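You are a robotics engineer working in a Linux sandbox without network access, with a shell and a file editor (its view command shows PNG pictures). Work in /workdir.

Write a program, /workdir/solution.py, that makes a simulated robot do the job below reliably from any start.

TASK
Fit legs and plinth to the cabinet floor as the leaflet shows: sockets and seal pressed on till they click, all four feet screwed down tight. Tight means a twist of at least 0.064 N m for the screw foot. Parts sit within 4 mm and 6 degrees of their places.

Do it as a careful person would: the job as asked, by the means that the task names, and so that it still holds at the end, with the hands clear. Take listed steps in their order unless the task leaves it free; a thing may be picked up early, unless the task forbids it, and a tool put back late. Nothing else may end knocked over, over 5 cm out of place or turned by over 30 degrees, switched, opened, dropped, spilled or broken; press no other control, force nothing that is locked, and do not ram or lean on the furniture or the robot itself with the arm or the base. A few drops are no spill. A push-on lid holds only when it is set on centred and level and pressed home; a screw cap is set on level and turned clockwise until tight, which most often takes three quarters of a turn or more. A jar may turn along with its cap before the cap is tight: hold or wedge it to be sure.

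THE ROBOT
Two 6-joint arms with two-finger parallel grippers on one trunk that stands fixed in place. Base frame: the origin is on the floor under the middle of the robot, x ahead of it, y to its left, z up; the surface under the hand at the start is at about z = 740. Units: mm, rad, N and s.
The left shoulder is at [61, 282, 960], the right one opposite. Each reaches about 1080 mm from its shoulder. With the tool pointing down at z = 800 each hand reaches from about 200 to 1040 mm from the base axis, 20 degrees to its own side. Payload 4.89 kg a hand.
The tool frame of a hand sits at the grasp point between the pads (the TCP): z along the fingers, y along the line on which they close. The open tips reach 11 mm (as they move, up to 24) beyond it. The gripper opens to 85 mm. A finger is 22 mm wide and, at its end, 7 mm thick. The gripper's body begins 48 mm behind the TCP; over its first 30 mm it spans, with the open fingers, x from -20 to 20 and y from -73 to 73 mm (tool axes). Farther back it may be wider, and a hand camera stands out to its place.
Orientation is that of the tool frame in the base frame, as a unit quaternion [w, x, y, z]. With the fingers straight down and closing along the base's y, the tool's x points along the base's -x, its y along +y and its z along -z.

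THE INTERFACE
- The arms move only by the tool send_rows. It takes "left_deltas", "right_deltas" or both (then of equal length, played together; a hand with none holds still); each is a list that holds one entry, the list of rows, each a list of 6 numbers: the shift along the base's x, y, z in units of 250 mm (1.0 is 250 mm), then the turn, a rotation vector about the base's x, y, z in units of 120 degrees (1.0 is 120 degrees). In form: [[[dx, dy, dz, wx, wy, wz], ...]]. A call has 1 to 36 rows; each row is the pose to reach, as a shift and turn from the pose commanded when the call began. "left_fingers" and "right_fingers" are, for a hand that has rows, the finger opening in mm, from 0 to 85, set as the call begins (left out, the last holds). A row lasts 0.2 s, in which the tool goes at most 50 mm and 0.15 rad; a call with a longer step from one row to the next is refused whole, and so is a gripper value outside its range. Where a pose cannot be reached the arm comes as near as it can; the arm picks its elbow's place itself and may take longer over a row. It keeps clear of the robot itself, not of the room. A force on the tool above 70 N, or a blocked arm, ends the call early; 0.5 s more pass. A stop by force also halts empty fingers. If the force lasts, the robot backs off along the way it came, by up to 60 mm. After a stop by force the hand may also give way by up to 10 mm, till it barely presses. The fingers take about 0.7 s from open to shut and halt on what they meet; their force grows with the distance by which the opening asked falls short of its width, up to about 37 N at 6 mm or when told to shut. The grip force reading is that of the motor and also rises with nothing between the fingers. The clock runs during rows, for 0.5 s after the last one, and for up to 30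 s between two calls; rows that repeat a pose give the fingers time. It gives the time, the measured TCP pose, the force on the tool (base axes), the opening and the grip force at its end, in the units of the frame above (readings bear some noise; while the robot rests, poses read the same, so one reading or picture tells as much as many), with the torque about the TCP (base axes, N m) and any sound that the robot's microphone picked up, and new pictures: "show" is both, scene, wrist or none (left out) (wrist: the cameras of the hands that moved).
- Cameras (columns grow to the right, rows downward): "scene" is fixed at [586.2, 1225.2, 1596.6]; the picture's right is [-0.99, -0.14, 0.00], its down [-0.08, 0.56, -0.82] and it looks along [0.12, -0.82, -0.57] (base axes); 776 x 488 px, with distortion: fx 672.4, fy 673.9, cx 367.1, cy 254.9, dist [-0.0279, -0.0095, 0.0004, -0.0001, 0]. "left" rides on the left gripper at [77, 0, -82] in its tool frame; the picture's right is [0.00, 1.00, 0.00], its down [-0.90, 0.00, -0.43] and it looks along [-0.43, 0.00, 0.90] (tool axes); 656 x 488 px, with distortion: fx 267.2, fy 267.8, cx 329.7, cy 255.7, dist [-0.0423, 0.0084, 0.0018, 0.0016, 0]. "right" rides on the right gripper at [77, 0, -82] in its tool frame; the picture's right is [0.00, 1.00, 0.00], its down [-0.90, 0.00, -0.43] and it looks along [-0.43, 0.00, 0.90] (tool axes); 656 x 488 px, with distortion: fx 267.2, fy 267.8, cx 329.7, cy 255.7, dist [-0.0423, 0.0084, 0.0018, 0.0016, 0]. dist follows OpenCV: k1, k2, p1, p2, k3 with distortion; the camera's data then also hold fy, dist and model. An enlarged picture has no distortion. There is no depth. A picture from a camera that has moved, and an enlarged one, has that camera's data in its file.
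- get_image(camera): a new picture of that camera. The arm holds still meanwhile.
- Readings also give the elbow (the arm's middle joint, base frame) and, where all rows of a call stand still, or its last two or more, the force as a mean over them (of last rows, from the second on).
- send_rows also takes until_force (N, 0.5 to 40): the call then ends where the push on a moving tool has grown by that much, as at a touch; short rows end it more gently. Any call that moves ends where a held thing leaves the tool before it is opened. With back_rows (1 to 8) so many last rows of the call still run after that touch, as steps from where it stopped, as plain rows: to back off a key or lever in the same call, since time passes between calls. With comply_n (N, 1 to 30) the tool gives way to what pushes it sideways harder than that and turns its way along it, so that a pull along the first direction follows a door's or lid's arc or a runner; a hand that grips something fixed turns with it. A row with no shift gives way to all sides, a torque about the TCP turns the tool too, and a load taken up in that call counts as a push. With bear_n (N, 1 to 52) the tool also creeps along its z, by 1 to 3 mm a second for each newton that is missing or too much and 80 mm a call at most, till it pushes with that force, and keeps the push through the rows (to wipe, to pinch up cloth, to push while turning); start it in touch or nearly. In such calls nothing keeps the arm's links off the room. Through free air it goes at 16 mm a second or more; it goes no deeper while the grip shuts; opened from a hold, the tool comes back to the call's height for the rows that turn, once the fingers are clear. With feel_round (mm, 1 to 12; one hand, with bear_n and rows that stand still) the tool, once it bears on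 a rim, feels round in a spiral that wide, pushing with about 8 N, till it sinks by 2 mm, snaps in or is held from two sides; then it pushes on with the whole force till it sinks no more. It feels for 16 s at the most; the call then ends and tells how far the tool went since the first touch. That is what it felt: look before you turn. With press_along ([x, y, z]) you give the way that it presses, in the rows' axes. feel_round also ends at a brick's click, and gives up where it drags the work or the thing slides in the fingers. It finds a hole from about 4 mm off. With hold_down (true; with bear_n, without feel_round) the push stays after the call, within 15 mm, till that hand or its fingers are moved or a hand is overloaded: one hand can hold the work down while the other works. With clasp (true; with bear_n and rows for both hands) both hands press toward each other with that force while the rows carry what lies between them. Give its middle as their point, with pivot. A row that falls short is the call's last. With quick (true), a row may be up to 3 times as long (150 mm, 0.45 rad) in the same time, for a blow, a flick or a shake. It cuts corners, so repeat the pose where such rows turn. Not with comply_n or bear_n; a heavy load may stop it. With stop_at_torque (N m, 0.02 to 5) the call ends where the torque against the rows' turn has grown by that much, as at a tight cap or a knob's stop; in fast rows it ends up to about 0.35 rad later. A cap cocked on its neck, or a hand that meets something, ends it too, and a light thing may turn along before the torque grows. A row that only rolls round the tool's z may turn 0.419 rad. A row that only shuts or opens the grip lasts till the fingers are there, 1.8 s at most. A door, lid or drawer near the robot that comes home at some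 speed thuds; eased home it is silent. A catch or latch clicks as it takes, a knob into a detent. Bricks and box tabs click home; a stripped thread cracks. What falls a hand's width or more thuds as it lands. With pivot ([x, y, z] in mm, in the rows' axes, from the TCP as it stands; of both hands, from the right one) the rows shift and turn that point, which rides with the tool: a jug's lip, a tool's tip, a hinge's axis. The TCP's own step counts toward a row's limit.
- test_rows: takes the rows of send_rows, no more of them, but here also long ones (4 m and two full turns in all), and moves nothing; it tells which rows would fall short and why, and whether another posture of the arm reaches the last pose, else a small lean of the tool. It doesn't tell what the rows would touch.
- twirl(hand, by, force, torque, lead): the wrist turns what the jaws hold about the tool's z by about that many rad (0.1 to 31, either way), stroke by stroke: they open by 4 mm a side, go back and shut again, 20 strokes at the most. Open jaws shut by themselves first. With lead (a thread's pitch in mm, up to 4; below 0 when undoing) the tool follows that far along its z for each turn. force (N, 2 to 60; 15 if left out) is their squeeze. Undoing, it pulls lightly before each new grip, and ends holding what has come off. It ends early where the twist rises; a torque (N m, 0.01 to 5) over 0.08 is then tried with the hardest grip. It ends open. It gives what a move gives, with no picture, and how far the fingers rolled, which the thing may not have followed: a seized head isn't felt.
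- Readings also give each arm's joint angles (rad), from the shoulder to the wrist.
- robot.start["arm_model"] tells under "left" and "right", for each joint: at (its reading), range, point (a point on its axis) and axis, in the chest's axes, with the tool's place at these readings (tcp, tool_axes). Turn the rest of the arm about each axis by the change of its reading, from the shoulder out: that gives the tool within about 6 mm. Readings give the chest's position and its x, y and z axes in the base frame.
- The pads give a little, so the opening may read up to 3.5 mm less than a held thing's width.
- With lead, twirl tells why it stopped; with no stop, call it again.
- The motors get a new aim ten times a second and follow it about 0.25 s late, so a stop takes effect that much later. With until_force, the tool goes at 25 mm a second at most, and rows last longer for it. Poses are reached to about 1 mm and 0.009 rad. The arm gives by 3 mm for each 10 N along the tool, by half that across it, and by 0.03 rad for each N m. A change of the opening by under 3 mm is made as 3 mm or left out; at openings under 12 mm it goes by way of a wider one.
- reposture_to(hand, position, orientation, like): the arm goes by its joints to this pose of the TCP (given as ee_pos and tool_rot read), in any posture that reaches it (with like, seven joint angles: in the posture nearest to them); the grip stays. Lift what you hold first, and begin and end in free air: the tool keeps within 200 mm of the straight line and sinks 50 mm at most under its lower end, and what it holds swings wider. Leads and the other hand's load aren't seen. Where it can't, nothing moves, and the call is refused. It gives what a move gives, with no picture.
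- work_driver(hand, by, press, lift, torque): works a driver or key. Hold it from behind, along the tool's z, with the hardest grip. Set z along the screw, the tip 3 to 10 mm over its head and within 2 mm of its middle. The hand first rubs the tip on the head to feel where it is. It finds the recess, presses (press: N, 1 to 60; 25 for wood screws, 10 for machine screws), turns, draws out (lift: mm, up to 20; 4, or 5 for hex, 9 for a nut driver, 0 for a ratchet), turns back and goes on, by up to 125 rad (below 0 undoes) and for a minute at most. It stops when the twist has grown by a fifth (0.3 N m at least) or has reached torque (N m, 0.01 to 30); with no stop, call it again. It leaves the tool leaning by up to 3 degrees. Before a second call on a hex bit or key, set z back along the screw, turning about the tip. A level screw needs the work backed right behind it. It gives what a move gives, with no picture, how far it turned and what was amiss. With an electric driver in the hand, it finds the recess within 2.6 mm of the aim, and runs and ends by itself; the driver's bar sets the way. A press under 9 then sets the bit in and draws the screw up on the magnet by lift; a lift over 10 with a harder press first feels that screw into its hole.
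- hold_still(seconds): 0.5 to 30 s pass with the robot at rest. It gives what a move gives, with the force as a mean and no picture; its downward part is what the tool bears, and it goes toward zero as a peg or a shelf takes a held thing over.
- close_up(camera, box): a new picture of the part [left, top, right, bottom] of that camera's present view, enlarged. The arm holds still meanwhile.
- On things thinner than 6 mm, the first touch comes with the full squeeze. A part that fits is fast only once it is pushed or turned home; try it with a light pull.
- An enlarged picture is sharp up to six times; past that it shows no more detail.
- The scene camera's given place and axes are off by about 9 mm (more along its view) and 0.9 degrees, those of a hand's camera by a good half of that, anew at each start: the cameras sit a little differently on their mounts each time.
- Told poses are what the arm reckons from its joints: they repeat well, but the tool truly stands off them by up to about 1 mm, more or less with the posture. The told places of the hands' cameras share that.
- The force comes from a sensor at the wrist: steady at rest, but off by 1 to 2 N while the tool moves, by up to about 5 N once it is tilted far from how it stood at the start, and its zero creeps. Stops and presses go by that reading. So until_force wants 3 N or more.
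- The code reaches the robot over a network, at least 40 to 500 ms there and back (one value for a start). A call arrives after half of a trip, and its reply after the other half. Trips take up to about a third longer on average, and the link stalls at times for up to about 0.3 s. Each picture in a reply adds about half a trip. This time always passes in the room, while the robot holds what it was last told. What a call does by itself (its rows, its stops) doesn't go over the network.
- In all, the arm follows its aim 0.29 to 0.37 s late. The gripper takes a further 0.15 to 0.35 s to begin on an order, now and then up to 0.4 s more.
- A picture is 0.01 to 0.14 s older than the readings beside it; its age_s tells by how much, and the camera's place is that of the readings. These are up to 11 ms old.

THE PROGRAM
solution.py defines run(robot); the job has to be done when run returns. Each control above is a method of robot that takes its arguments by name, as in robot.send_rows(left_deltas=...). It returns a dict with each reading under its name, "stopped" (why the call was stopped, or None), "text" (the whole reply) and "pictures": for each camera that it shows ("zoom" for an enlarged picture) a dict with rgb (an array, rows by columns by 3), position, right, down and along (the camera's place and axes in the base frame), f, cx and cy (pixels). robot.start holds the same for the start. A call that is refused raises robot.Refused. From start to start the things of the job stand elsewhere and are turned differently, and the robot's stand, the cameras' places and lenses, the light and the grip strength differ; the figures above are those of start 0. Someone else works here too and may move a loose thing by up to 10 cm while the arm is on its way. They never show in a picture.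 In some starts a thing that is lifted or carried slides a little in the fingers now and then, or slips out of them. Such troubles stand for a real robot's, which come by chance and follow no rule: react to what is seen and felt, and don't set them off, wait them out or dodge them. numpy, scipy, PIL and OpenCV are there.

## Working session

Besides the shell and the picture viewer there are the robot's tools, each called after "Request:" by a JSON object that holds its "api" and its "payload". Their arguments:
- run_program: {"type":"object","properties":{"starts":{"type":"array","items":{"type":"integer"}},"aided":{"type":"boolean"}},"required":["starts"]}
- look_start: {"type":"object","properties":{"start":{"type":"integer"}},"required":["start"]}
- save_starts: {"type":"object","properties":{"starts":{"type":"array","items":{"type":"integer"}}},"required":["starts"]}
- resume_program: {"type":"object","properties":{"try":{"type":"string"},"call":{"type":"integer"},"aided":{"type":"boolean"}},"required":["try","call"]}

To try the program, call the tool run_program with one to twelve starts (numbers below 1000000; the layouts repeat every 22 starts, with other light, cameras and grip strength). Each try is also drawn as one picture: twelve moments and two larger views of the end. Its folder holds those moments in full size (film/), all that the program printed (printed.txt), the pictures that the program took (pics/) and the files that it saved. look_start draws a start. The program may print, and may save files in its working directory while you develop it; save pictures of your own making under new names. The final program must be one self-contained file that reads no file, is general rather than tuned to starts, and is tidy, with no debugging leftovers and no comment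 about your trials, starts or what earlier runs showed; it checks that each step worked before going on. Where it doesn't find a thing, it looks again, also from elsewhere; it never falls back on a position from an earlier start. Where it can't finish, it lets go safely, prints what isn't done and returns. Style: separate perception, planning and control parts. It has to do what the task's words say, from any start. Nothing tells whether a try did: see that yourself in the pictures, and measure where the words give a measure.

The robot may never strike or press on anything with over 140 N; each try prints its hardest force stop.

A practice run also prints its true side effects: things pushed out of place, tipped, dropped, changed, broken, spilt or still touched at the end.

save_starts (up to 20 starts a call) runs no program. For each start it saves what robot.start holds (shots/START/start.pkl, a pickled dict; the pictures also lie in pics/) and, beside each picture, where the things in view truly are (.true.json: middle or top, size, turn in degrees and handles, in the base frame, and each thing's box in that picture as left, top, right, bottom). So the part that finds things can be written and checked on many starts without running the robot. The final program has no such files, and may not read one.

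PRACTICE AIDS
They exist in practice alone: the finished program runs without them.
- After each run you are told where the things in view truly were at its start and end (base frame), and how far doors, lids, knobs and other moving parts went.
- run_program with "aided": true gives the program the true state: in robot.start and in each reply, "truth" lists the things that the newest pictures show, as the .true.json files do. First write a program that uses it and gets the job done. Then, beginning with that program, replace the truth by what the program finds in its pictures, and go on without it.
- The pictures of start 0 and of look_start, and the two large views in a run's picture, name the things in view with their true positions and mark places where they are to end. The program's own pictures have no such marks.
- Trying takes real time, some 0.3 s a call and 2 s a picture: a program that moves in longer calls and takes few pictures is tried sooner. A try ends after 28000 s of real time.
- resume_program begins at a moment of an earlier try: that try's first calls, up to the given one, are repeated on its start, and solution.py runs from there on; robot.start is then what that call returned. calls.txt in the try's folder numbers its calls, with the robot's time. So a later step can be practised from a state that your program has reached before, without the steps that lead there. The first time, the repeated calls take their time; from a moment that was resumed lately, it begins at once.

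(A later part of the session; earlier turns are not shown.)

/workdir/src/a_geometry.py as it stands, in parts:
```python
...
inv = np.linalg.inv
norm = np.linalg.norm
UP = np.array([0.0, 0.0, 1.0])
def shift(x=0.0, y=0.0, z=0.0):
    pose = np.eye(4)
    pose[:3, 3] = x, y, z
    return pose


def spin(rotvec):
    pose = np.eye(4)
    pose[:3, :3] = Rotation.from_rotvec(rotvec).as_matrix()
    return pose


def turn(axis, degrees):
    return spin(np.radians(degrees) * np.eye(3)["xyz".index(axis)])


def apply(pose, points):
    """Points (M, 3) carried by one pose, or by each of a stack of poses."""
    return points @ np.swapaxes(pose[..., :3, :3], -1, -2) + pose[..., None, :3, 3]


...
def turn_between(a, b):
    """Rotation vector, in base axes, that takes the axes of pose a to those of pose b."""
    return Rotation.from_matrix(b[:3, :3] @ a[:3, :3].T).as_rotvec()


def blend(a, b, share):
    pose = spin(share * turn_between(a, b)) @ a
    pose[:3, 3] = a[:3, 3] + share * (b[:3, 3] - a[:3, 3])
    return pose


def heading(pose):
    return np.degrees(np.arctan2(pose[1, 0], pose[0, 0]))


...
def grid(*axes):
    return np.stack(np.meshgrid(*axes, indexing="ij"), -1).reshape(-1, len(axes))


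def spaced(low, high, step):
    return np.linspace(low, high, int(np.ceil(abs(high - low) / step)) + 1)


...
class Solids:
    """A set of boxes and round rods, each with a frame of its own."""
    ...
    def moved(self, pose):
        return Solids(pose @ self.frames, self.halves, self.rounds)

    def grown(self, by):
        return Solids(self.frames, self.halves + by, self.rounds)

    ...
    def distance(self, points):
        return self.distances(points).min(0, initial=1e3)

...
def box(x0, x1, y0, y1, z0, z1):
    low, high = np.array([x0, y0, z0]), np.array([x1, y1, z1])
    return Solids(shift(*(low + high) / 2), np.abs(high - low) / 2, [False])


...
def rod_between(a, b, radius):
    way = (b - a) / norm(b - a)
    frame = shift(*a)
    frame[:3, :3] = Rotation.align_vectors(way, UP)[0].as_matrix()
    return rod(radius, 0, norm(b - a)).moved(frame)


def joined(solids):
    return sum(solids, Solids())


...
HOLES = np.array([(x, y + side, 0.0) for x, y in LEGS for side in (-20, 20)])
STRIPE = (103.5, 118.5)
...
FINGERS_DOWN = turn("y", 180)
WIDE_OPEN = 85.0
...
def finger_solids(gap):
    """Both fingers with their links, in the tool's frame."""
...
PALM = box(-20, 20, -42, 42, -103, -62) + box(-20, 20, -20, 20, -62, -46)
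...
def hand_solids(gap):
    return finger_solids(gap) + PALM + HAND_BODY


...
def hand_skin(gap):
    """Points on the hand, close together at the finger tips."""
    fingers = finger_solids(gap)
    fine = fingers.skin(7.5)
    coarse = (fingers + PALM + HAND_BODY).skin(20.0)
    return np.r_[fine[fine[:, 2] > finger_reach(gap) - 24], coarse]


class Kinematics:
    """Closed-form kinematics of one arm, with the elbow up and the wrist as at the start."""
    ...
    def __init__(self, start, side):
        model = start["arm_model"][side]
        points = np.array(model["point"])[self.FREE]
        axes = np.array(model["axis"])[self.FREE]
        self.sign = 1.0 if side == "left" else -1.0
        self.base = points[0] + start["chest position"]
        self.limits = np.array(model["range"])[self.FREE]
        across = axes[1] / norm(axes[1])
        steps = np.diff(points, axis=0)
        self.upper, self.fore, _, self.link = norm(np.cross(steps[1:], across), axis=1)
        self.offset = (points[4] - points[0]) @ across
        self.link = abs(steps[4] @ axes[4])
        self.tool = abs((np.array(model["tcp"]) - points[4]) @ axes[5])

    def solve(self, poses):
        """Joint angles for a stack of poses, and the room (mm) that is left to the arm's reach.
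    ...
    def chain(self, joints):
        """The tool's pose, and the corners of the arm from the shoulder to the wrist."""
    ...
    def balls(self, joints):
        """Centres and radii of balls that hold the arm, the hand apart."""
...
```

```bash
cd /workdir && python3 - <<'E'
import re
p='src/a_geometry.py'
s=open(p).read()
s=s.replace("""        self.upper, self.fore, _, self.link = norm(np.cross(steps[1:], across), axis=1)
""","""        self.upper, self.fore = norm(np.cross(steps[1:3], across), axis=1)
""")
open(p,'w').write(s)
E
cat > src/b_perception.py <<'E'


# ======================================================================================
# Perception
# ======================================================================================

def camera_pose(picture):
    pose = shift(*picture["position"])
    axes = np.array([picture["right"], picture["down"], picture["along"]]).T
    pose[:3, :3] = Rotation.from_matrix(axes).as_matrix()
    return pose


class View:
    """A picture freed of distortion, with its camera's place and what blocks its sight."""

    def __init__(self, picture, correction=np.eye(4), blockers=Solids()):
        self.f, self.centre = picture["f"], np.array([picture["cx"], picture["cy"]])
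        self.rgb = np.ascontiguousarray(picture["rgb"])
        self.size = np.array(self.rgb.shape[1::-1])
        self.told, self.blockers = camera_pose(picture), blockers
        self.pose = self.told @ correction
        if "dist" in picture:
            (cx, cy), f = self.centre, self.f
            given, wanted = (np.array([[f, 0, cx], [0, fy, cy], [0, 0, 1.0]])
                             for fy in (picture.get("fy", f), f))
            maps = cv2.initUndistortRectifyMap(given, np.array(picture["dist"], float), None,
                                               wanted, tuple(self.size), cv2.CV_32FC1)
            self.rgb = cv2.remap(self.rgb, *maps, cv2.INTER_CUBIC, borderMode=cv2.BORDER_REPLICATE)

    @property
    def eye(self):
        return self.pose[:3, 3]

    def project(self, points):
        """Pixel places and depths of points."""
        local = (points - self.eye) @ self.pose[:3, :3]
        depth = local[..., 2]
        return local[..., :2] * (self.f / np.maximum(depth, 2.0))[..., None] + self.centre, depth

    def on_plane(self, pixels, plane):
        """Where the rays through pixels meet the xy plane of a pose, in that pose's frame."""
        camera = inv(plane) @ self.pose
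        rays = np.c_[(pixels - self.centre) / self.f, np.ones(len(pixels))] @ camera[:3, :3].T
        return camera[:3, 3] - rays * (camera[2, 3] / rays[:, 2:])

    def frames(self, pixels, depth, margin=0.0):
        return ((pixels > margin) & (pixels < self.size - 1 - margin)).all(-1) & (depth > 20)

    def silhouette(self, solids):
        mask = np.zeros(self.rgb.shape[:2], np.uint8)
        for corners in solids.corners():
            pixels, depth = self.project(corners)
            if depth.min() > 0:
                outline = cv2.convexHull(np.rint(pixels.clip(-9e3, 9e3) * 8).astype(np.int32))
                cv2.fillConvexPoly(mask, outline, 1, shift=3)
        return mask > 0

    @functools.cached_property
    def blind(self):
        return self.silhouette(self.blockers.grown(1.5))

    def read(self, image, points):
        """The values of a per-pixel image at points, and which of the points are in sight."""
        pixels, depth = self.project(points)
        column, row = np.moveaxis(np.rint(pixels).astype(int).clip(0, self.size - 1), -1, 0)
        return image[row, column], self.frames(pixels, depth) & ~self.blind[row, column]


def find_floor(views, height):
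    """The rough pose of the cabinet floor: a white panel with a yellow stripe along one side."""
    step = 5.0
    xs, ys = np.arange(350, 1250, step), np.arange(-700, 700, step)
    points = grid(xs, ys, [height])
    white, yellow, seen = np.zeros((3, len(points)), np.float32)
    for view in views:
        colour, sight = view.read(view.rgb, points)
        red, green, blue = colour.T + 1.0
        bright = green > 0.7 * np.percentile(green[sight], 98) if sight.any() else sight
        white += sight * np.where(bright & (blue > 0.82 * red), 1.0, -1.0)
        yellow += sight & bright & (green > 0.8 * red) & (blue < 0.7 * green)
        seen += sight
    white, yellow = ((m / np.maximum(seen, 1)).reshape(len(xs), -1) for m in (white, yellow))
    span = np.arange(-225, 226, step)
    best = -np.inf, None
    for angle in range(0, 360, 5):
        x, y, _ = apply(turn("z", -angle), grid(span, span, [0.0])).T.reshape(3, len(span), -1)
        beyond = np.maximum(abs(x) - 130, abs(y) - 150)
        stripe = (beyond < 0) & (abs(x - np.mean(STRIPE)) < 12)
        panel, rim = (beyond < 0) & ~stripe, (beyond > 5) & (beyond < 30)
        score = (cv2.filter2D(white, -1, panel / panel.sum() - 0.5 * rim / rim.sum())
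                 + cv2.filter2D(yellow, -1, stripe / stripe.sum()))
        i, j = np.unravel_index(score.argmax(), score.shape)
        if score[i, j] > best[0]:
            best = score[i, j], shift(xs[i], ys[j], height) @ turn("z", angle)
    return best[1] if best[0] > 0.8 else None


def dark_spots(view):
    """Centres of the small dark spots on bright ground in a picture."""
    grey = cv2.cvtColor(view.rgb, cv2.COLOR_RGB2GRAY).astype(np.float32) + 1
    ground = cv2.morphologyEx(grey, cv2.MORPH_CLOSE,
                              cv2.getStructuringElement(cv2.MORPH_ELLIPSE, (25, 25)))
    shade = grey / ground
    _, _, stats, _ = cv2.connectedComponentsWithStats((shade < 0.7).astype(np.uint8))
    spots = []
    for x, y, width, height, area in stats[1:]:
        patch = np.s_[y - 2:y + height + 2, x - 2:x + width + 2]
        if (10 < area < 400 and area > 0.5 * width * height and min(x, y) >= 2
                and not view.blind[patch].any()):
            row, column = ndimage.center_of_mass(np.clip((0.92 - shade[patch]) / 0.4, 0, 1))
            spots.append((x - 2 + column, y - 2 + row))
    return np.reshape(spots, (-1, 2))


def match_holes(view, floor):
    """The floor's holes that a picture shows: their places on the floor and in the picture."""
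    spots = dark_spots(view)
    places = view.on_plane(spots, floor)
    near = (np.abs(places[:, :2]) < (150, 180)).all(1)
    spots, places = spots[near], places[near]
    best = np.empty((0, 3)), np.empty((0, 2))
    for place, hole in itertools.product(places, HOLES):
        if norm(place - hole) < 45:
            gaps = norm(places[None] + (hole - place) - HOLES[:, None], axis=2)
            found = gaps.min(1) < 13
            if found.sum() > max(len(best[0]), 4):
                best = HOLES[found], spots[gaps.argmin(1)[found]]
    return best


def calibrate(views, floor):
    """How a hand's camera truly sits and where the floor lies, from pictures of its holes."""
    matches = [(view, *match_holes(view, floor)) for view in views]
    matches = [match for match in matches if len(match[1])]
    if len(matches) < 3:
        return None

    def unpack(x):
        return (shift(*x[:3]) @ spin(x[3:6] / 1e3),
                floor @ shift(*x[6:9]) @ spin([0, 0, x[9] / 1e3]))

    def errors(x):
        correction, pose = unpack(x)
        found = [x[:6] / (50, 50, 50, 100, 100, 100)]
        for view, holes, spots in matches:
            view.pose = view.told @ correction
            found.append((view.project(apply(pose, holes))[0] - spots).ravel())
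        return np.concatenate(found)

    rough = optimize.least_squares(errors, np.zeros(10), loss="soft_l1")
    fine = optimize.least_squares(errors, rough.x, loss="cauchy", f_scale=0.4)
    return unpack(fine.x) if np.median(np.abs(errors(fine.x))) < 0.5 else None
E
cat > src/c_planning.py <<'E'


# ======================================================================================
# Planning
# ======================================================================================

class Load:
    """What moves with a hand: the hand itself and maybe a thing that it holds."""

    def __init__(self, gap, shape=None, grasp=None):
        self.points = hand_skin(round(gap))
        if shape:
            self.points = np.r_[self.points, apply(inv(grasp), shape.skin)]
        self.middle = (self.points.min(0) + self.points.max(0)) / 2
        self.radius = norm(self.points - self.middle, axis=1).max()

    def clearance(self, pose, obstacles):
        near = obstacles.near(apply(pose, self.middle[None])[0], self.radius + 30)
        return near.distance(apply(pose, self.points)).min()


def arm_clearance(kinematics, joints, obstacles):
    centres, radii = kinematics.balls(joints)
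    return (obstacles.distance(centres) - radii).min()


def vantage(mount, target, bearing, slant, distance):
    """The tool pose from which its camera sees a target above the fingers.

    The camera looks toward the bearing, slanted from straight down by that many degrees.
    """
    tool = turn("z", bearing) @ turn("y", 10 - slant) @ FINGERS_DOWN
    sight = (turn("z", bearing) @ turn("y", -slant))[:3, :3] @ -UP
    tool[:3, 3] = target - distance * sight - tool[:3, :3] @ mount[:3, 3]
    return tool


def joint_path(kinematics, corners):
    """Joint angles and tool poses, one row apart, along straight moves of the joints."""
    steps = []
    for a, b in zip(corners, corners[1:]):
        shares = np.linspace(0, 1, 25)
        poses = [kinematics.chain(a + share * (b - a))[0] for share in shares]
        rows = [max(norm(q[:3, 3] - p[:3, 3]) / 42, norm(turn_between(p, q)) / 0.135, 1e-6)
                for p, q in zip(poses, poses[1:])]
        done = np.r_[0, np.cumsum(rows)]
        steps += [a + share * (b - a) for share in np.interp(spaced(0, done[-1], 1), done, shares)]
    return [(joints, kinematics.chain(joints)[0]) for joints in steps]


def raised(kinematics, pose, height):
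    """Joint angles for the pose lifted to a height, drawn in as far as the arm's reach needs."""
    inward = (kinematics.base - pose[:3, 3]) * (1, 1, 0)
    for back in range(0, 200, 15):
        lifted = shift(*(back * inward / norm(inward) + (height - pose[2, 3]) * UP)) @ pose
        joints, room = kinematics.solve(lifted)
        if room > 2:
            return joints
    return None


def plan_path(kinematics, start, goal, load, obstacles):
    """Tool poses from the present joint angles to a goal, as low as the obstacles allow."""
    end, room = kinematics.solve(goal)
    if room < 0:
        return None
    first = kinematics.chain(start)[0]
    ends = [(pose[:3, 3], min(load.clearance(pose, obstacles), 16) - 2) for pose in (first, goal)]

    def clear(joints, pose):
        margin = min(16, *(room + 0.15 * norm(pose[:3, 3] - at) for at, room in ends))
        return (load.clearance(pose, obstacles) > margin
                and arm_clearance(kinematics, joints, obstacles) > 0)

    top = max(first[2, 3], goal[2, 3])
    routes = [[]] + [[raised(kinematics, pose, top + rise) for pose in (first, goal)]
                     for rise in (0, 30, 60, 100, 150, 210, 280)]
    for vias in routes:
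        if all(via is not None for via in vias):
            steps = joint_path(kinematics, [start, *vias, end])
            if all(clear(*step) for step in steps[1:]):
                return [pose for _, pose in steps[1:-1]] + [goal]
    return None
E
cat > src/d_control.py <<'E'


# ======================================================================================
# Control
# ======================================================================================

class Trouble(Exception):
    """A step did not work out as planned."""


class Arm:
    """One arm with its gripper and its camera."""

    def __init__(self, robot, side):
        self.robot, self.side = robot, side
        self.kinematics = Kinematics(robot.start, side)
        self.note(robot.start)
        self.mount = inv(self.pose) @ camera_pose(robot.start["pictures"][side])
        self.correction = np.eye(4)
        self.load = Load(WIDE_OPEN)

    def note(self, reply):
        """Take over the readings of a reply."""
        side, self.reply = self.side, reply
        self.pose = shift(*reply[side + "_ee_pos"])
        self.pose[:3, :3] = Rotation.from_quat(np.roll(reply[side + "_tool_rot"], -1)).as_matrix()
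        self.joints = np.array(reply[side + "_joint angles"])[Kinematics.FREE]
        self.gap = reply[side + "_finger_gap"]
        self.force = np.array(reply.get(side + "_mean force", reply[side + "_force"]))

    def solids(self):
        _, corners = self.kinematics.chain(self.joints)
        return (hand_solids(round(self.gap)).moved(self.pose)
                + joined(rod_between(a, b, 65).grown(10) for a, b in zip(corners, corners[1:])))

    def view(self, picture):
        hand = (finger_solids(round(self.gap)) + PALM).moved(self.pose)
        return View(picture, self.correction, hand)

    def look(self):
        return self.view(self.robot.get_image(camera=self.side)["pictures"][self.side])

    def play(self, poses, fingers=None, **options):
        """Send the tool through poses, one to a row; tell whether it got to the last."""
        if fingers is not None:
            options[self.side + "_fingers"] = float(np.clip(fingers, 0, WIDE_OPEN))
        while poses:
            batch, poses = poses[:34], poses[34:]
            batch = self.bridged(batch)
            rows = [np.r_[(pose[:3, 3] - self.pose[:3, 3]) / 250,
                          turn_between(self.pose, pose) / np.radians(120)].tolist()
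                    for pose in batch]
            self.note(self.robot.send_rows(**{self.side + "_deltas": [rows]}, **options))
            if self.reply["stopped"] or "out of reach" in self.reply["text"]:
                return False
        return True

    def bridged(self, poses):
        """The poses, cut short before they turn half round and led in if the first is far."""
        return self.line(poses[0], 48, 0.145) + poses[1:]

    def line(self, goal, step, angle=0.12):
        rows = max(norm(goal[:3, 3] - self.pose[:3, 3]) / step,
                   norm(turn_between(self.pose, goal)) / angle, 1e-6)
        return [blend(self.pose, goal, share) for share in spaced(0, 1, 1 / rows)[1:]]

    def travel(self, goal, obstacles):
        path = plan_path(self.kinematics, self.joints, goal, self.load, obstacles)
        if path is None:
            raise Trouble(f"no free way for the {self.side} arm")
        legs = [[]]
        origin = self.pose
        for pose in path + [goal]:
            if norm(turn_between(origin, pose)) > 2.9:
                origin = legs[-1][-1]
                legs.append([])
            legs[-1].append(pose)
        for leg in legs:
            if not self.play(leg):
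                raise Trouble(f"the {self.side} arm was stopped on its way")
E
cat > dev/rec.py <<'E'


import pickle as _pickle, time as _time, traceback as _traceback


class _Recorder:
    """Dev only: logs every call and reply (without pixels) for offline replay."""

    def __init__(self, robot):
        self._robot, self.start, self.Refused = robot, robot.start, robot.Refused
        self.log = [("start", {}, self._strip(robot.start))]
        self.real = 0.0

    @staticmethod
    def _strip(reply):
        out = dict(reply)
        out["pictures"] = {k: {a: b for a, b in v.items() if a != "rgb"}
                           for k, v in reply.get("pictures", {}).items()}
        return out

    def __getattr__(self, name):
        def call(**kw):
            t = _time.time()
            try:
                reply = getattr(self._robot, name)(**kw)
            except self.Refused as e:
                self.log.append((name, kw, {"refused": str(e)}))
                raise
            self.real += _time.time() - t
            self.log.append((name, kw, self._strip(reply)))
            return reply
        return call


_plain_run = run


def run(robot):
    global REC
    REC = _Recorder(robot)
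    t = _time.time()
    try:
        _plain_run(REC)
    except Exception:
        print(_traceback.format_exc())
    finally:
        clock = [r["clock"] for _, _, r in REC.log if "clock" in r][-1]
        pics = sum(len(r.get("pictures", {})) for _, _, r in REC.log)
        print(f"[dev] real {_time.time() - t:.0f} s (robot {REC.real:.0f}, cpu {_time.process_time():.0f}), "
              f"sim {clock:.0f} s, calls {len(REC.log) - 1}, pictures {pics}")
        _pickle.dump(REC.log, open("log.pkl", "wb"))
E
cat > dev/job_survey.py <<'E'


def run(robot):
    arms = [Arm(robot, s) for s in ("left", "right")]
    views = [a.view(robot.start["pictures"][a.side]) for a in arms] + [View(robot.start["pictures"]["scene"])]
    floor = find_floor(views, 770.0)
    print("floor", floor[:3, 3], heading(floor))
    unknown = box(-205, 495, -600, 600, -90, 115) + box(200, 495, -600, 600, -90, 240)
    def park(a):
        return shift(480, 520 * a.kinematics.sign, 1020) @ FINGERS_DOWN
    def other(a): return arms[1 - arms.index(a)]
    def obs(a): return unknown.moved(floor) + other(a).solids()
    def see(a, target, bearing, slant, dist):
        tool = vantage(a.mount, apply(floor, np.array([target], float))[0], bearing, slant, dist)
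        j, room = a.kinematics.solve(tool)
        if room < 3 or a.load.clearance(tool, obs(a)) < 10 or arm_clearance(a.kinematics, j, obs(a)) < 5:
            print("  skip", a.side, target, bearing, slant, room); return None
        try:
            a.travel(tool, obs(a))
        except Trouble as e:
            print("  trouble", e, target, bearing, slant, a.reply["stopped"]); return None
        print("  at", a.side, target, bearing, slant, np.round(a.pose[:3, 3] - tool[:3, 3], 1), np.round(turn_between(tool, a.pose) * 1e3, 1), a.reply["clock"])
        return a.look()
    for a in arms[::-1]:
        o = other(a)
        o.travel(park(o), obs(o))
        s = a.kinematics.sign
        vs = [see(a, (-20, 0, 0), -s * b, t, d) for b, t, d in ((-30, 25, 330), (0, 45, 400), (0, 10, 300), (50, 30, 340), (100, 30, 340))]
        res = calibrate([v for v in vs if v], floor)
        if res:
            a.correction, floor = res
            print("calibrated", a.side, a.correction[:3, 3].round(2), (turn_between(np.eye(4), a.correction) * 1e3).round(1), floor[:3, 3].round(2), heading(floor))
        else:
            print("calibration failed")
        y = 330 if s > 0 else -300
        for tgt, b, t, d in (((30, y, 0), 90, 38, 400), ((30, y, 0), 45, 35, 400), ((30, y, 0), 0, 45, 420), ((-60, y, 0), 0, 0, 330), ((140, y - 100 * s, 0), 0, 15, 330),
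                             ((140, y + 100 * s, 0), 0, 15, 330), ((30, y, 0), -45, 35, 400), ((30, y, 0), -90, 38, 400)):
            see(a, tgt, -s * b, t, d)
E
cat > dev/build.py <<'E'
"""python3 dev/build.py [job file] : dev build with recorder;  python3 dev/build.py final : clean build"""
import sys,glob
parts=sorted(glob.glob('/workdir/src/*.py'))
extra=sys.argv[1:]
s=''.join(open(p).read() for p in parts)
open('/workdir/dev/lib.py','w').write(s)
if extra!=['final']:
    s+=''.join(open(p).read() for p in extra)+open('/workdir/dev/rec.py').read()
open('/workdir/solution.py','w').write(s)
compile(s,'solution.py','exec'); print(len(s.splitlines()),'lines')
E
python3 dev/build.py dev/job_survey.py && cat > /tmp/t.py <<'E'
import sys,pickle,time; sys.path.insert(0,'/workdir/dev')
from lib import *
class R: pass
for n in range(0,40):
    r=R(); r.start=pickle.load(open(f'/workdir/shots/{n}/start.pkl','rb'))
    arms=[Arm(r,s) for s in('left','right')]
    t=time.time()
    views = [a.view(r.start["pictures"][a.side]) for a in arms] + [View(r.start["pictures"]["scene"])]
    f=find_floor(views,770.)
    print(n,None if f is None else (f[:3,3],round(heading(f))),round(time.time()-t,1),[len(match_holes(v,f)[0]) for v in views[:2]])
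E
python3 /tmp/t.py
```

```text
841 lines
0 (array([795., -25., 770.]), 0) 0.3 [7, 6]
1 (array([805.,  70., 770.]), 0) 0.3 [6, 6]
2 (array([800., 175., 770.]), 0) 0.3 [0, 0]
3 (array([795.,  65., 770.]), 0) 0.3 [6, 6]
4 (array([800., -30., 770.]), 0) 0.3 [6, 6]
5 (array([795., -45., 770.]), 0) 0.3 [0, 6]
6 (array([860., 155., 770.]), 0) 0.3 [6, 5]
7 (array([785.,  75., 770.]), 0) 0.3 [5, 0]
8 (array([790.,  65., 770.]), 0) 0.3 [5, 6]
9 (array([860., -25., 770.]), 0) 0.3 [6, 0]
10 (array([840., 120., 770.]), 0) 0.3 [7, 0]
11 (array([800., -25., 770.]), 0) 0.3 [6, 6]
12 (array([795.,  75., 770.]), 0) 0.3 [6, 7]
13 (array([800., -25., 770.]), 0) 0.3 [6, 6]
14 (array([800.,  60., 770.]), 0) 0.3 [8, 6]
15 (array([795., -35., 770.]), 0) 0.3 [5, 6]
16 (array([810.,  80., 770.]), 0) 0.3 [8, 6]
17 (array([775.,  80., 770.]), 0) 0.3 [7, 0]
18 (array([790.,  70., 770.]), 0) 0.3 [6, 6]
19 (array([770.,  65., 770.]), 0) 0.3 [7, 0]
20 (array([790., -45., 770.]), 0) 0.3 [6, 6]
21 (array([795.,  65., 770.]), 0) 0.3 [0, 7]
22 (array([810., -40., 770.]), 0) 0.3 [6, 6]
23 (array([805.,  45., 770.]), 0) 0.3 [0, 6]
24 (array([790., 165., 770.]), 0) 0.3 [8, 5]
25 (array([795.,  75., 770.]), 0) 0.3 [6, 5]
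26 (array([800., -45., 770.]), 0) 0.3 [0, 6]
27 (array([795., -40., 770.]), 0) 0.3 [5, 7]
28 (array([845., 175., 770.]), 0) 0.3 [6, 0]
29 (array([795.,  75., 770.]), 0) 0.3 [8, 6]
30 (array([785.,  70., 770.]), 0) 0.3 [7, 6]
31 (array([820., -35., 770.]), 0) 0.3 [6, 5]
32 (array([855., 120., 770.]), 0) 0.3 [5, 5]
33 (array([785., -35., 770.]), 0) 0.3 [5, 6]
34 (array([790.,  60., 770.]), 0) 0.3 [6, 7]
35 (array([795., -25., 770.]), 5) 0.3 [0, 0]
36 (array([795.,  70., 770.]), 0) 0.3 [5, 6]
37 (array([780., -35., 770.]), 10) 0.3 [0, 0]
38 (array([800.,  65., 770.]), 0) 0.3 [6, 5]
39 (array([790.,  70., 770.]), 0) 0.3 [6, 8]
```

Request:
{"api": "run_program", "payload": {"starts": [0,3,14], "aided": true}}

```text
start 0: the program ran to its end; ended at 80 s after 50 calls; force stops 0; side effects: none; picture: runs/012_start0/film.png
truly, at the start (base frame, mm): leg tube middle [856.0, 477.0, 756.0], turned -177.0 degrees; leg tube middle [974.0, 470.0, 756.0], turned 163.0 degrees; leg tube middle [807.0, 232.0, 802.0], turned -71.0 degrees; leg tube middle [929.0, 188.0, 802.0], turned -38.0 degrees; plinth clip middle [778.0, 178.0, 764.0], turned -90.0 degrees; plinth clip middle [948.0, -314.0, 764.0], turned 45.0 degrees; plinth board middle [795.0, -434.0, 813.0], turned 180.0 degrees; leg socket middle [670.0, 370.0, 774.0], turned -90.0 degrees; screw foot middle [690.0, -238.0, 769.0], turned -90.0 degrees; leg socket middle [648.0, 267.0, 774.0], turned -167.0 degrees; screw foot middle [690.0, -324.0, 769.0], turned -90.0 degrees; leg socket middle [773.0, 308.0, 774.0], turned 131.0 degrees; screw foot middle [785.0, -238.0, 769.0], turned -90.0 degrees; leg socket middle [678.0, 181.0, 772.0], turned 71.0 degrees; screw foot middle [765.0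, -324.0, 769.0], turned 165.0 degrees; plinth seal middle [795.0, -385.0, 766.0], turned 0.0 degrees
truly, at the end (base frame, mm): leg tube middle [856.0, 477.0, 756.0], turned -177.0 degrees; leg tube middle [974.0, 470.0, 756.0], turned 163.0 degrees; leg tube middle [807.0, 232.0, 802.0], turned -71.0 degrees; leg tube middle [929.0, 188.0, 802.0], turned -38.0 degrees; plinth clip middle [778.0, 178.0, 764.0], turned -90.0 degrees; plinth clip middle [948.0, -314.0, 764.0], turned 45.0 degrees; plinth board middle [795.0, -434.0, 813.0], turned 180.0 degrees; leg socket middle [670.0, 370.0, 774.0], turned -90.0 degrees; screw foot middle [690.0, -238.0, 769.0], turned -90.0 degrees; leg socket middle [648.0, 267.0, 774.0], turned -167.0 degrees; screw foot middle [690.0, -324.0, 769.0], turned -90.0 degrees; leg socket middle [773.0, 308.0, 774.0], turned 131.0 degrees; screw foot middle [785.0, -238.0, 769.0], turned -90.0 degrees; leg socket middle [678.0, 181.0, 772.0], turned 71.0 degrees; screw foot middle [765.0, -324.0, 769.0], turned 165.0 degrees; plinth seal middle [795.0, -385.0, 766.0], turned 0.0 degrees
floor [795. -25. 770.] 0.0
  at right (-20, 0, 0) -30.0 25 [ 0.6  0.7 -0.7] [0.5 4.2 1.1] 6.2
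  at right (-20, 0, 0) 0.0 45 [-0.8 -0.8  0.8] [ 2.5 -2.9 -1.3] 8.9
  at right (-20, 0, 0) 0.0 10 [ 0.7  0.6 -0.1] [-0.  0.  2.] 11.7
  at right (-20, 0, 0) 50.0 30 [-0.6 -0.2 -0.2] [ 1.4 -0.9  2. ] 14.6
  at right (-20, 0, 0) 100.0 30 [ 0.4  0.1 -0.2] [-4.5  4.3 -5.6] 17.6
calibrated right [ 3.07 -0.06 -2.43] [ 6.8 -4.2  2.5] [795.5  -30.91 769.3 ] -0.05653236911275747
  at right (30, -300, 0) 90.0 38 [ 0.  -0.3  0.3] [ 1.3 -8.2  3.8] 21.3
  at right (30, -300, 0) 45.0 35 [-0.3  0.4  0.1] [ 6.4  2.6 -1.7] 24.1
  at right (30, -300, 0) 0.0 45 [ 0.1 -0.2 -0.2] [-5.  -1.   2.6] 27.0
  at right (-60, -300, 0) 0.0 0 [ 0.1  0.2 -0.3] [ 0.2 -0.3  2. ] 29.7
  skip right (140, -200.0, 0) 0.0 15 2.227389372298603
  at right (140, -400.0, 0) 0.0 15 [ 0.1 -0.3  0.2] [-1.7  3.2 -6.1] 32.4
  at right (30, -300, 0) -45.0 35 [-0.3  0.1  0.4] [ 1.5 -4.9  2.2] 35.4
  at right (30, -300, 0) -90.0 38 [ 0.1 -0.1 -0.4] [0.4 3.1 0.7] 38.2
  at left (-20, 0, 0) 30.0 25 [-0.3 -0.2 -0.3] [-0.8  4.2  0.8] 47.1
  at left (-20, 0, 0) -0.0 45 [-0.4  0.8  0.9] [ 0.6 -2.9 -1.9] 49.7
  at left (-20, 0, 0) -0.0 10 [ 0.8 -0.5 -0.7] [-2.  6.  6.] 52.5
  at left (-20, 0, 0) -50.0 30 [-0.5  0.4  0.3] [-0.8 -3.4  0.3] 55.7
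  at left (-20, 0, 0) -100.0 30 [-0.  -0.4 -0.2] [ 2.  -1.6 -5. ] 58.7
calibrated left [-3.37  1.57 -0.81] [8.5 1.4 2.3] [795.58 -30.54 769.85] 0.05802428779821407
  at left (30, 330, 0) -90.0 38 [0.3 0.1 0.3] [-5.7  0.3  1.4] 62.5
  at left (30, 330, 0) -45.0 35 [-0.2 -0.2  0.2] [-0.1  2.5  3.4] 65.2
  at left (30, 330, 0) -0.0 45 [ 0.1  0.5 -0.5] [-3.2  1.5 -3.1] 68.2
  at left (-60, 330, 0) -0.0 0 [ 0.2 -0.5  0.1] [-0.3 -0.3 -4. ] 70.9
  skip left (140, 230.0, 0) -0.0 15 -5.681194822701968
  at left (140, 430.0, 0) -0.0 15 [-0.5  0.7 -0. ] [2.  1.2 0.1] 73.5
  at left (30, 330, 0) 45.0 35 [ 0.2 -0.4 -0.1] [ 0.3 -2.5  4.9] 76.5
  at left (30, 330, 0) 90.0 38 [ 0.3 -0.3  0.2] [ 1.6  2.4 -3.8] 79.2
[dev] real 77 s (robot 76, cpu 2), sim 79 s, calls 50, pictures 27

start 3: the program ran to its end; ended at 62 s after 48 calls; force stops 0; side effects: none; picture: runs/012_start3/film.png
truly, at the start (base frame, mm): leg tube middle [657.0, 268.0, 802.0], turned 102.0 degrees; leg tube middle [1019.0, 319.0, 756.0], turned 93.0 degrees; leg tube middle [948.0, 261.0, 802.0], turned 59.0 degrees; leg tube middle [884.0, 309.0, 802.0], turned 149.0 degrees; plinth clip middle [778.0, 278.0, 764.0], turned -90.0 degrees; plinth clip middle [968.0, -226.0, 762.0], turned 97.0 degrees; plinth board middle [795.0, -334.0, 813.0], turned 180.0 degrees; leg socket middle [670.0, 470.0, 774.0], turned -90.0 degrees; screw foot middle [987.0, -45.0, 763.0], turned -87.0 degrees; leg socket middle [654.0, 325.0, 772.0], turned 13.0 degrees; screw foot middle [690.0, -224.0, 769.0], turned -90.0 degrees; leg socket middle [738.0, 535.0, 760.0], turned 171.0 degrees; screw foot middle [785.0, -138.0, 769.0], turned -90.0 degrees; leg socket middle [770.0, 400.0, 774.0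], turned -161.0 degrees; screw foot middle [873.0, -155.0, 769.0], turned 100.0 degrees; plinth seal middle [795.0, -285.0, 766.0], turned 0.0 degrees
truly, at the end (base frame, mm): leg tube middle [657.0, 268.0, 802.0], turned 102.0 degrees; leg tube middle [1019.0, 319.0, 756.0], turned 93.0 degrees; leg tube middle [948.0, 261.0, 802.0], turned 59.0 degrees; leg tube middle [884.0, 309.0, 802.0], turned 149.0 degrees; plinth clip middle [778.0, 278.0, 764.0], turned -90.0 degrees; plinth board middle [795.0, -334.0, 813.0], turned 180.0 degrees; leg socket middle [670.0, 470.0, 774.0], turned -90.0 degrees; screw foot middle [987.0, -45.0, 763.0], turned -87.0 degrees; leg socket middle [654.0, 325.0, 772.0], turned 13.0 degrees; screw foot middle [690.0, -224.0, 769.0], turned -90.0 degrees; leg socket middle [738.0, 535.0, 760.0], turned 171.0 degrees; screw foot middle [785.0, -138.0, 769.0], turned -90.0 degrees; leg socket middle [770.0, 400.0, 774.0], turned -161.0 degrees; screw foot middle [873.0, -155.0, 769.0], turned 100.0 degrees; plinth seal middle [795.0, -285.0, 766.0], turned 0.0 degrees; leg kit board middle [795.0, 70.0, 759.0], turned -90.0 degrees
floor [795.  65. 770.] 0.0
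  at right (-20, 0, 0) -30.0 25 [0.1 0.3 0. ] [-2.9 -1.   1.1] 5.5
  at right (-20, 0, 0) 0.0 45 [-0.8 -0.5 -0.3] [3.2 3.4 3.1] 7.7
  skip right (-20, 0, 0) 0.0 10 -3.2233730558405114
  at right (-20, 0, 0) 50.0 30 [0.5 0.7 0.8] [ 1.  -2.9 -2.9] 10.1
  at right (-20, 0, 0) 100.0 30 [ 0.2  0.2 -0.7] [0.2 2.1 1.2] 12.6
calibrated right [ 2.68  2.48 -1.29] [-10.3  16.2  -3.2] [794.74  68.51 770.51] 0.0914285553423396
  at right (30, -300, 0) 90.0 38 [-0.3 -0.4  0.4] [-3.2 -1.   4.1] 15.5
  at right (30, -300, 0) 45.0 35 [ 0.3 -0.1 -0.2] [-1.3  2.  -5.6] 17.7
  at right (30, -300, 0) 0.0 45 [0.1 0.1 0.5] [-2.5 -2.9  1.3] 20.4
  at right (-60, -300, 0) 0.0 0 [-0.1 -0.1 -0.3] [-2.2  3.7 -1.8] 22.6
  skip right (140, -200.0, 0) 0.0 15 -25.119448785929876
  at right (140, -400.0, 0) 0.0 15 [ 0.   0.2 -0.6] [ 2.  -4.8  0.1] 24.6
  at right (30, -300, 0) -45.0 35 [-0.6 -0.3  0.9] [-2.8  1.1  2.5] 27.1
  skip right (30, -300, 0) -90.0 38 -23.60041421829692
  at left (-20, 0, 0) 30.0 25 [-0.4 -0.2  0. ] [5.3 3.5 3.9] 34.2
  at left (-20, 0, 0) -0.0 45 [ 0.   0.1 -0.4] [-7.  -1.  -4.3] 36.2
  at left (-20, 0, 0) -0.0 10 [ 0.6 -0.1  0.1] [ 4.  2. -4.] 38.5
  at left (-20, 0, 0) -50.0 30 [-0.6  0.   0.1] [-3.7  0.6  2.1] 40.9
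  at left (-20, 0, 0) -100.0 30 [-0.4  0.2  0.3] [-2.   3.2 -4.4] 43.3
calibrated left [-1.82  2.71 -4.96] [ 6.4 -3.3 -6.7] [794.32  70.3  768.82] 0.02742031337304413
  at left (30, 330, 0) -90.0 38 [ 0.4 -0.3 -0.1] [ 0.1 -5.5  1.4] 46.5
  at left (30, 330, 0) -45.0 35 [ 0.1  0.2 -0.1] [-3.1 -0.9  0.8] 48.7
  at left (30, 330, 0) -0.0 45 [-0.2  0.1  0.1] [0.7 7.8 4.4] 51.2
  at left (-60, 330, 0) -0.0 0 [-0.1 -0.4 -0.4] [-4.3 -0.3 -3.6] 53.4
  at left (140, 230.0, 0) -0.0 15 [-0.1 -0.1  0.6] [1.9 1.2 2.1] 55.4
  at left (140, 430.0, 0) -0.0 15 [ 0.6 -0.1 -0.2] [-0.1  1.2  2. ] 57.5
  at left (30, 330, 0) 45.0 35 [-0.5  0.3  0. ] [ 4.3 -2.5 -2.8] 59.9
  at left (30, 330, 0) 90.0 38 [ 0.7 -0.3 -0.5] [-1.5 -2.1  2.4] 62.2
[dev] real 65 s (robot 64, cpu 2), sim 62 s, calls 48, pictures 26

start 14: the program ran to its end; ended at 67 s after 48 calls; force stops 0; side effects: none; picture: runs/012_start14/film.png
truly, at the start (base frame, mm): leg tube middle [940.0, 288.0, 802.0], turned -38.0 degrees; leg tube middle [876.0, 587.0, 756.0], turned 2.0 degrees; leg tube middle [667.0, 408.0, 802.0], turned 108.0 degrees; leg tube middle [873.0, 322.0, 802.0], turned 21.0 degrees; plinth clip middle [778.0, 278.0, 764.0], turned -90.0 degrees; plinth clip middle [865.0, -225.0, 764.0], turned 79.0 degrees; plinth board middle [795.0, -334.0, 813.0], turned 180.0 degrees; leg socket middle [693.0, 550.0, 764.0], turned -6.0 degrees; screw foot middle [690.0, -138.0, 769.0], turned -90.0 degrees; leg socket middle [656.0, 326.0, 772.0], turned 12.0 degrees; screw foot middle [674.0, -216.0, 769.0], turned -112.0 degrees; leg socket middle [768.0, 497.0, 774.0], turned 68.0 degrees; screw foot middle [785.0, -138.0, 769.0], turned -90.0 degrees; leg socket middle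 [755.0, 370.0, 774.0], turned -90.0 degrees; screw foot middle [980.0, -208.0, 764.0], turned 1.0 degrees; plinth seal middle [795.0, -285.0, 766.0], turned 0.0 degrees
truly, at the end (base frame, mm): leg tube middle [940.0, 288.0, 802.0], turned -38.0 degrees; leg tube middle [876.0, 587.0, 756.0], turned 2.0 degrees; leg tube middle [667.0, 408.0, 802.0], turned 108.0 degrees; leg tube middle [873.0, 322.0, 802.0], turned 21.0 degrees; plinth clip middle [778.0, 278.0, 764.0], turned -90.0 degrees; plinth clip middle [865.0, -225.0, 764.0], turned 79.0 degrees; plinth board middle [795.0, -334.0, 813.0], turned 180.0 degrees; leg socket middle [693.0, 550.0, 764.0], turned -6.0 degrees; screw foot middle [690.0, -138.0, 769.0], turned -90.0 degrees; leg socket middle [656.0, 326.0, 772.0], turned 12.0 degrees; screw foot middle [674.0, -216.0, 769.0], turned -112.0 degrees; leg socket middle [768.0, 497.0, 774.0], turned 68.0 degrees; screw foot middle [785.0, -138.0, 769.0], turned -90.0 degrees; leg socket middle [755.0, 370.0, 774.0], turned -90.0 degrees; screw foot middle [980.0, -208.0, 764.0], turned 1.0 degrees; plinth seal middle [795.0, -285.0, 766.0], turned 0.0 degrees
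floor [800.  60. 770.] 0.0
  at right (-20, 0, 0) -30.0 25 [-0.9  0.2 -0.7] [ 1.4 -0.1  1.5] 5.4
  at right (-20, 0, 0) 0.0 45 [ 1.  -0.5  0.8] [-0.6 -0.4  1.9] 7.5
  skip right (-20, 0, 0) 0.0 10 -2.762574311786466
  at right (-20, 0, 0) 50.0 30 [-0.6  0.5 -0.2] [ 3.2 -1.5 -7. ] 10.0
  at right (-20, 0, 0) 100.0 30 [-0.2  0.1  0.2] [-5.1 -1.7  3.5] 12.6
calibrated right [-4.72  0.95  1.26] [5.6 2.3 1.2] [796.21  70.5  768.81] -0.06009571266074593
  at right (30, -300, 0) 90.0 38 [ 0.4 -0.7 -0.2] [ 2.6 -6.2  1.4] 15.6
  at right (30, -300, 0) 45.0 35 [-0.1  0.2 -0.1] [ 7.3  5.5 -1.8] 17.9
  at right (30, -300, 0) 0.0 45 [ 0.1 -0.2  0.2] [-3.8 -0.4 -1.2] 20.4
  at right (-60, -300, 0) 0.0 0 [0.4 0.8 0.1] [4.3 3.7 3.6] 22.8
  skip right (140, -200.0, 0) 0.0 15 -24.108323795677848
  at right (140, -400.0, 0) 0.0 15 [-0.2 -0.3 -0.5] [0.  1.2 0. ] 24.9
  at right (30, -300, 0) -45.0 35 [-0.1  0.2  0.4] [-4.3 -0.9 -3.9] 27.4
  skip right (30, -300, 0) -90.0 38 -23.80688703932526
  at left (-20, 0, 0) 30.0 25 [-0.5  0.   0.4] [-0.   2.3 -1.2] 34.8
  at left (-20, 0, 0) -0.0 45 [ 0.2  0.5 -0.3] [-0.6 -0.4  1.9] 37.1
  at left (-20, 0, 0) -0.0 10 [-0.3 -0.7 -0.4] [4. 2. 6.] 39.5
  at left (-20, 0, 0) -50.0 30 [0.5 1.  0.5] [-5.  -3.9 -2.8] 42.2
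  at left (-20, 0, 0) -100.0 30 [-0.2 -1.  -0.4] [5.4 2.1 1.5] 44.7
calibrated left [ 6.64  1.8  -2.58] [-4.4  9.4 -1.1] [795.48  69.3  768.45] 0.11226979057823154
  at left (30, 330, 0) -90.0 38 [0.1 0.4 0.2] [-1.3  1.4 -0.3] 48.1
  at left (30, 330, 0) -45.0 35 [-0.5 -0.4  0.2] [ 0.4 -4.9 -2.6] 50.4
  at left (30, 330, 0) -0.0 45 [ 0.3  0.5 -0.2] [-0.6  1.5  1.9] 53.0
  at left (-60, 330, 0) -0.0 0 [ 0.2  0.  -0.4] [-4.2  3.7 -1.6] 55.3
  at left (140, 230.0, 0) -0.0 15 [-0.5  0.7  0. ] [ 5.9 -2.8  2.3] 58.3
  at left (140, 430.0, 0) -0.0 15 [0.5 0.1 0.4] [-2.1  1.2  1.9] 60.5
  at left (30, 330, 0) 45.0 35 [ 0.6 -0.5  0.3] [ 2.  -0.9 -5.6] 64.0
  at left (30, 330, 0) 90.0 38 [-0.3 -0.6 -0.5] [-2.9 -4.1  4.8] 66.3
[dev] real 69 s (robot 68, cpu 2), sim 66 s, calls 48, pictures 26
```

```bash
cd /workdir; ls -la --time-style=full-iso runs | tail -5; for d in $(ls -d runs/* | tail -3); do echo $d; cat $d/printed.txt; done
```

```text
drwxr-xr-x  4 agent agent 4096 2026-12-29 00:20:34.972058322 +0000 010_start0
drwxr-xr-x  4 agent agent 4096 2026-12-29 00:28:34.964081269 +0000 011_start0
drwxr-xr-x  4 agent agent 4096 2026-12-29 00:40:36.812115778 +0000 012_start0
drwxr-xr-x  4 agent agent 4096 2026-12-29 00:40:29.224115415 +0000 012_start14
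drwxr-xr-x  4 agent agent 4096 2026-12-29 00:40:25.804115252 +0000 012_start3
runs/012_start0
floor [795. -25. 770.] 0.0
  at right (-20, 0, 0) -30.0 25 [ 0.6  0.7 -0.7] [0.5 4.2 1.1] 6.2
  at right (-20, 0, 0) 0.0 45 [-0.8 -0.8  0.8] [ 2.5 -2.9 -1.3] 8.9
  at right (-20, 0, 0) 0.0 10 [ 0.7  0.6 -0.1] [-0.  0.  2.] 11.7
  at right (-20, 0, 0) 50.0 30 [-0.6 -0.2 -0.2] [ 1.4 -0.9  2. ] 14.6
  at right (-20, 0, 0) 100.0 30 [ 0.4  0.1 -0.2] [-4.5  4.3 -5.6] 17.6
calibrated right [ 3.07 -0.06 -2.43] [ 6.8 -4.2  2.5] [795.5  -30.91 769.3 ] -0.05653236911275747
  at right (30, -300, 0) 90.0 38 [ 0.  -0.3  0.3] [ 1.3 -8.2  3.8] 21.3
  at right (30, -300, 0) 45.0 35 [-0.3  0.4  0.1] [ 6.4  2.6 -1.7] 24.1
  at right (30, -300, 0) 0.0 45 [ 0.1 -0.2 -0.2] [-5.  -1.   2.6] 27.0
  at right (-60, -300, 0) 0.0 0 [ 0.1  0.2 -0.3] [ 0.2 -0.3  2. ] 29.7
  skip right (140, -200.0, 0) 0.0 15 2.227389372298603
  at right (140, -400.0, 0) 0.0 15 [ 0.1 -0.3  0.2] [-1.7  3.2 -6.1] 32.4
  at right (30, -300, 0) -45.0 35 [-0.3  0.1  0.4] [ 1.5 -4.9  2.2] 35.4
  at right (30, -300, 0) -90.0 38 [ 0.1 -0.1 -0.4] [0.4 3.1 0.7] 38.2
  at left (-20, 0, 0) 30.0 25 [-0.3 -0.2 -0.3] [-0.8  4.2  0.8] 47.1
  at left (-20, 0, 0) -0.0 45 [-0.4  0.8  0.9] [ 0.6 -2.9 -1.9] 49.7
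  at left (-20, 0, 0) -0.0 10 [ 0.8 -0.5 -0.7] [-2.  6.  6.] 52.5
  at left (-20, 0, 0) -50.0 30 [-0.5  0.4  0.3] [-0.8 -3.4  0.3] 55.7
  at left (-20, 0, 0) -100.0 30 [-0.  -0.4 -0.2] [ 2.  -1.6 -5. ] 58.7
calibrated left [-3.37  1.57 -0.81] [8.5 1.4 2.3] [795.58 -30.54 769.85] 0.05802428779821407
  at left (30, 330, 0) -90.0 38 [0.3 0.1 0.3] [-5.7  0.3  1.4] 62.5
  at left (30, 330, 0) -45.0 35 [-0.2 -0.2  0.2] [-0.1  2.5  3.4] 65.2
  at left (30, 330, 0) -0.0 45 [ 0.1  0.5 -0.5] [-3.2  1.5 -3.1] 68.2
  at left (-60, 330, 0) -0.0 0 [ 0.2 -0.5  0.1] [-0.3 -0.3 -4. ] 70.9
  skip left (140, 230.0, 0) -0.0 15 -5.681194822701968
  at left (140, 430.0, 0) -0.0 15 [-0.5  0.7 -0. ] [2.  1.2 0.1] 73.5
  at left (30, 330, 0) 45.0 35 [ 0.2 -0.4 -0.1] [ 0.3 -2.5  4.9] 76.5
  at left (30, 330, 0) 90.0 38 [ 0.3 -0.3  0.2] [ 1.6  2.4 -3.8] 79.2
[dev] real 77 s (robot 76, cpu 2), sim 79 s, calls 50, pictures 27
runs/012_start14
floor [800.  60. 770.] 0.0
  at right (-20, 0, 0) -30.0 25 [-0.9  0.2 -0.7] [ 1.4 -0.1  1.5] 5.4
  at right (-20, 0, 0) 0.0 45 [ 1.  -0.5  0.8] [-0.6 -0.4  1.9] 7.5
  skip right (-20, 0, 0) 0.0 10 -2.762574311786466
  at right (-20, 0, 0) 50.0 30 [-0.6  0.5 -0.2] [ 3.2 -1.5 -7. ] 10.0
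  at right (-20, 0, 0) 100.0 30 [-0.2  0.1  0.2] [-5.1 -1.7  3.5] 12.6
calibrated right [-4.72  0.95  1.26] [5.6 2.3 1.2] [796.21  70.5  768.81] -0.06009571266074593
  at right (30, -300, 0) 90.0 38 [ 0.4 -0.7 -0.2] [ 2.6 -6.2  1.4] 15.6
  at right (30, -300, 0) 45.0 35 [-0.1  0.2 -0.1] [ 7.3  5.5 -1.8] 17.9
  at right (30, -300, 0) 0.0 45 [ 0.1 -0.2  0.2] [-3.8 -0.4 -1.2] 20.4
  at right (-60, -300, 0) 0.0 0 [0.4 0.8 0.1] [4.3 3.7 3.6] 22.8
  skip right (140, -200.0, 0) 0.0 15 -24.108323795677848
  at right (140, -400.0, 0) 0.0 15 [-0.2 -0.3 -0.5] [0.  1.2 0. ] 24.9
  at right (30, -300, 0) -45.0 35 [-0.1  0.2  0.4] [-4.3 -0.9 -3.9] 27.4
  skip right (30, -300, 0) -90.0 38 -23.80688703932526
  at left (-20, 0, 0) 30.0 25 [-0.5  0.   0.4] [-0.   2.3 -1.2] 34.8
  at left (-20, 0, 0) -0.0 45 [ 0.2  0.5 -0.3] [-0.6 -0.4  1.9] 37.1
  at left (-20, 0, 0) -0.0 10 [-0.3 -0.7 -0.4] [4. 2. 6.] 39.5
  at left (-20, 0, 0) -50.0 30 [0.5 1.  0.5] [-5.  -3.9 -2.8] 42.2
  at left (-20, 0, 0) -100.0 30 [-0.2 -1.  -0.4] [5.4 2.1 1.5] 44.7
calibrated left [ 6.64  1.8  -2.58] [-4.4  9.4 -1.1] [795.48  69.3  768.45] 0.11226979057823154
  at left (30, 330, 0) -90.0 38 [0.1 0.4 0.2] [-1.3  1.4 -0.3] 48.1
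  at left (30, 330, 0) -45.0 35 [-0.5 -0.4  0.2] [ 0.4 -4.9 -2.6] 50.4
  at left (30, 330, 0) -0.0 45 [ 0.3  0.5 -0.2] [-0.6  1.5  1.9] 53.0
  at left (-60, 330, 0) -0.0 0 [ 0.2  0.  -0.4] [-4.2  3.7 -1.6] 55.3
  at left (140, 230.0, 0) -0.0 15 [-0.5  0.7  0. ] [ 5.9 -2.8  2.3] 58.3
  at left (140, 430.0, 0) -0.0 15 [0.5 0.1 0.4] [-2.1  1.2  1.9] 60.5
  at left (30, 330, 0) 45.0 35 [ 0.6 -0.5  0.3] [ 2.  -0.9 -5.6] 64.0
  at left (30, 330, 0) 90.0 38 [-0.3 -0.6 -0.5] [-2.9 -4.1  4.8] 66.3
[dev] real 69 s (robot 68, cpu 2), sim 66 s, calls 48, pictures 26
runs/012_start3
floor [795.  65. 770.] 0.0
  at right (-20, 0, 0) -30.0 25 [0.1 0.3 0. ] [-2.9 -1.   1.1] 5.5
  at right (-20, 0, 0) 0.0 45 [-0.8 -0.5 -0.3] [3.2 3.4 3.1] 7.7
  skip right (-20, 0, 0) 0.0 10 -3.2233730558405114
  at right (-20, 0, 0) 50.0 30 [0.5 0.7 0.8] [ 1.  -2.9 -2.9] 10.1
  at right (-20, 0, 0) 100.0 30 [ 0.2  0.2 -0.7] [0.2 2.1 1.2] 12.6
calibrated right [ 2.68  2.48 -1.29] [-10.3  16.2  -3.2] [794.74  68.51 770.51] 0.0914285553423396
  at right (30, -300, 0) 90.0 38 [-0.3 -0.4  0.4] [-3.2 -1.   4.1] 15.5
  at right (30, -300, 0) 45.0 35 [ 0.3 -0.1 -0.2] [-1.3  2.  -5.6] 17.7
  at right (30, -300, 0) 0.0 45 [0.1 0.1 0.5] [-2.5 -2.9  1.3] 20.4
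  at right (-60, -300, 0) 0.0 0 [-0.1 -0.1 -0.3] [-2.2  3.7 -1.8] 22.6
  skip right (140, -200.0, 0) 0.0 15 -25.119448785929876
  at right (140, -400.0, 0) 0.0 15 [ 0.   0.2 -0.6] [ 2.  -4.8  0.1] 24.6
  at right (30, -300, 0) -45.0 35 [-0.6 -0.3  0.9] [-2.8  1.1  2.5] 27.1
  skip right (30, -300, 0) -90.0 38 -23.60041421829692
  at left (-20, 0, 0) 30.0 25 [-0.4 -0.2  0. ] [5.3 3.5 3.9] 34.2
  at left (-20, 0, 0) -0.0 45 [ 0.   0.1 -0.4] [-7.  -1.  -4.3] 36.2
  at left (-20, 0, 0) -0.0 10 [ 0.6 -0.1  0.1] [ 4.  2. -4.] 38.5
  at left (-20, 0, 0) -50.0 30 [-0.6  0.   0.1] [-3.7  0.6  2.1] 40.9
  at left (-20, 0, 0) -100.0 30 [-0.4  0.2  0.3] [-2.   3.2 -4.4] 43.3
calibrated left [-1.82  2.71 -4.96] [ 6.4 -3.3 -6.7] [794.32  70.3  768.82] 0.02742031337304413
  at left (30, 330, 0) -90.0 38 [ 0.4 -0.3 -0.1] [ 0.1 -5.5  1.4] 46.5
  at left (30, 330, 0) -45.0 35 [ 0.1  0.2 -0.1] [-3.1 -0.9  0.8] 48.7
  at left (30, 330, 0) -0.0 45 [-0.2  0.1  0.1] [0.7 7.8 4.4] 51.2
  at left (-60, 330, 0) -0.0 0 [-0.1 -0.4 -0.4] [-4.3 -0.3 -3.6] 53.4
  at left (140, 230.0, 0) -0.0 15 [-0.1 -0.1  0.6] [1.9 1.2 2.1] 55.4
  at left (140, 430.0, 0) -0.0 15 [ 0.6 -0.1 -0.2] [-0.1  1.2  2. ] 57.5
  at left (30, 330, 0) 45.0 35 [-0.5  0.3  0. ] [ 4.3 -2.5 -2.8] 59.9
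  at left (30, 330, 0) 90.0 38 [ 0.7 -0.3 -0.5] [-1.5 -2.1  2.4] 62.2
[dev] real 65 s (robot 64, cpu 2), sim 62 s, calls 48, pictures 26
```

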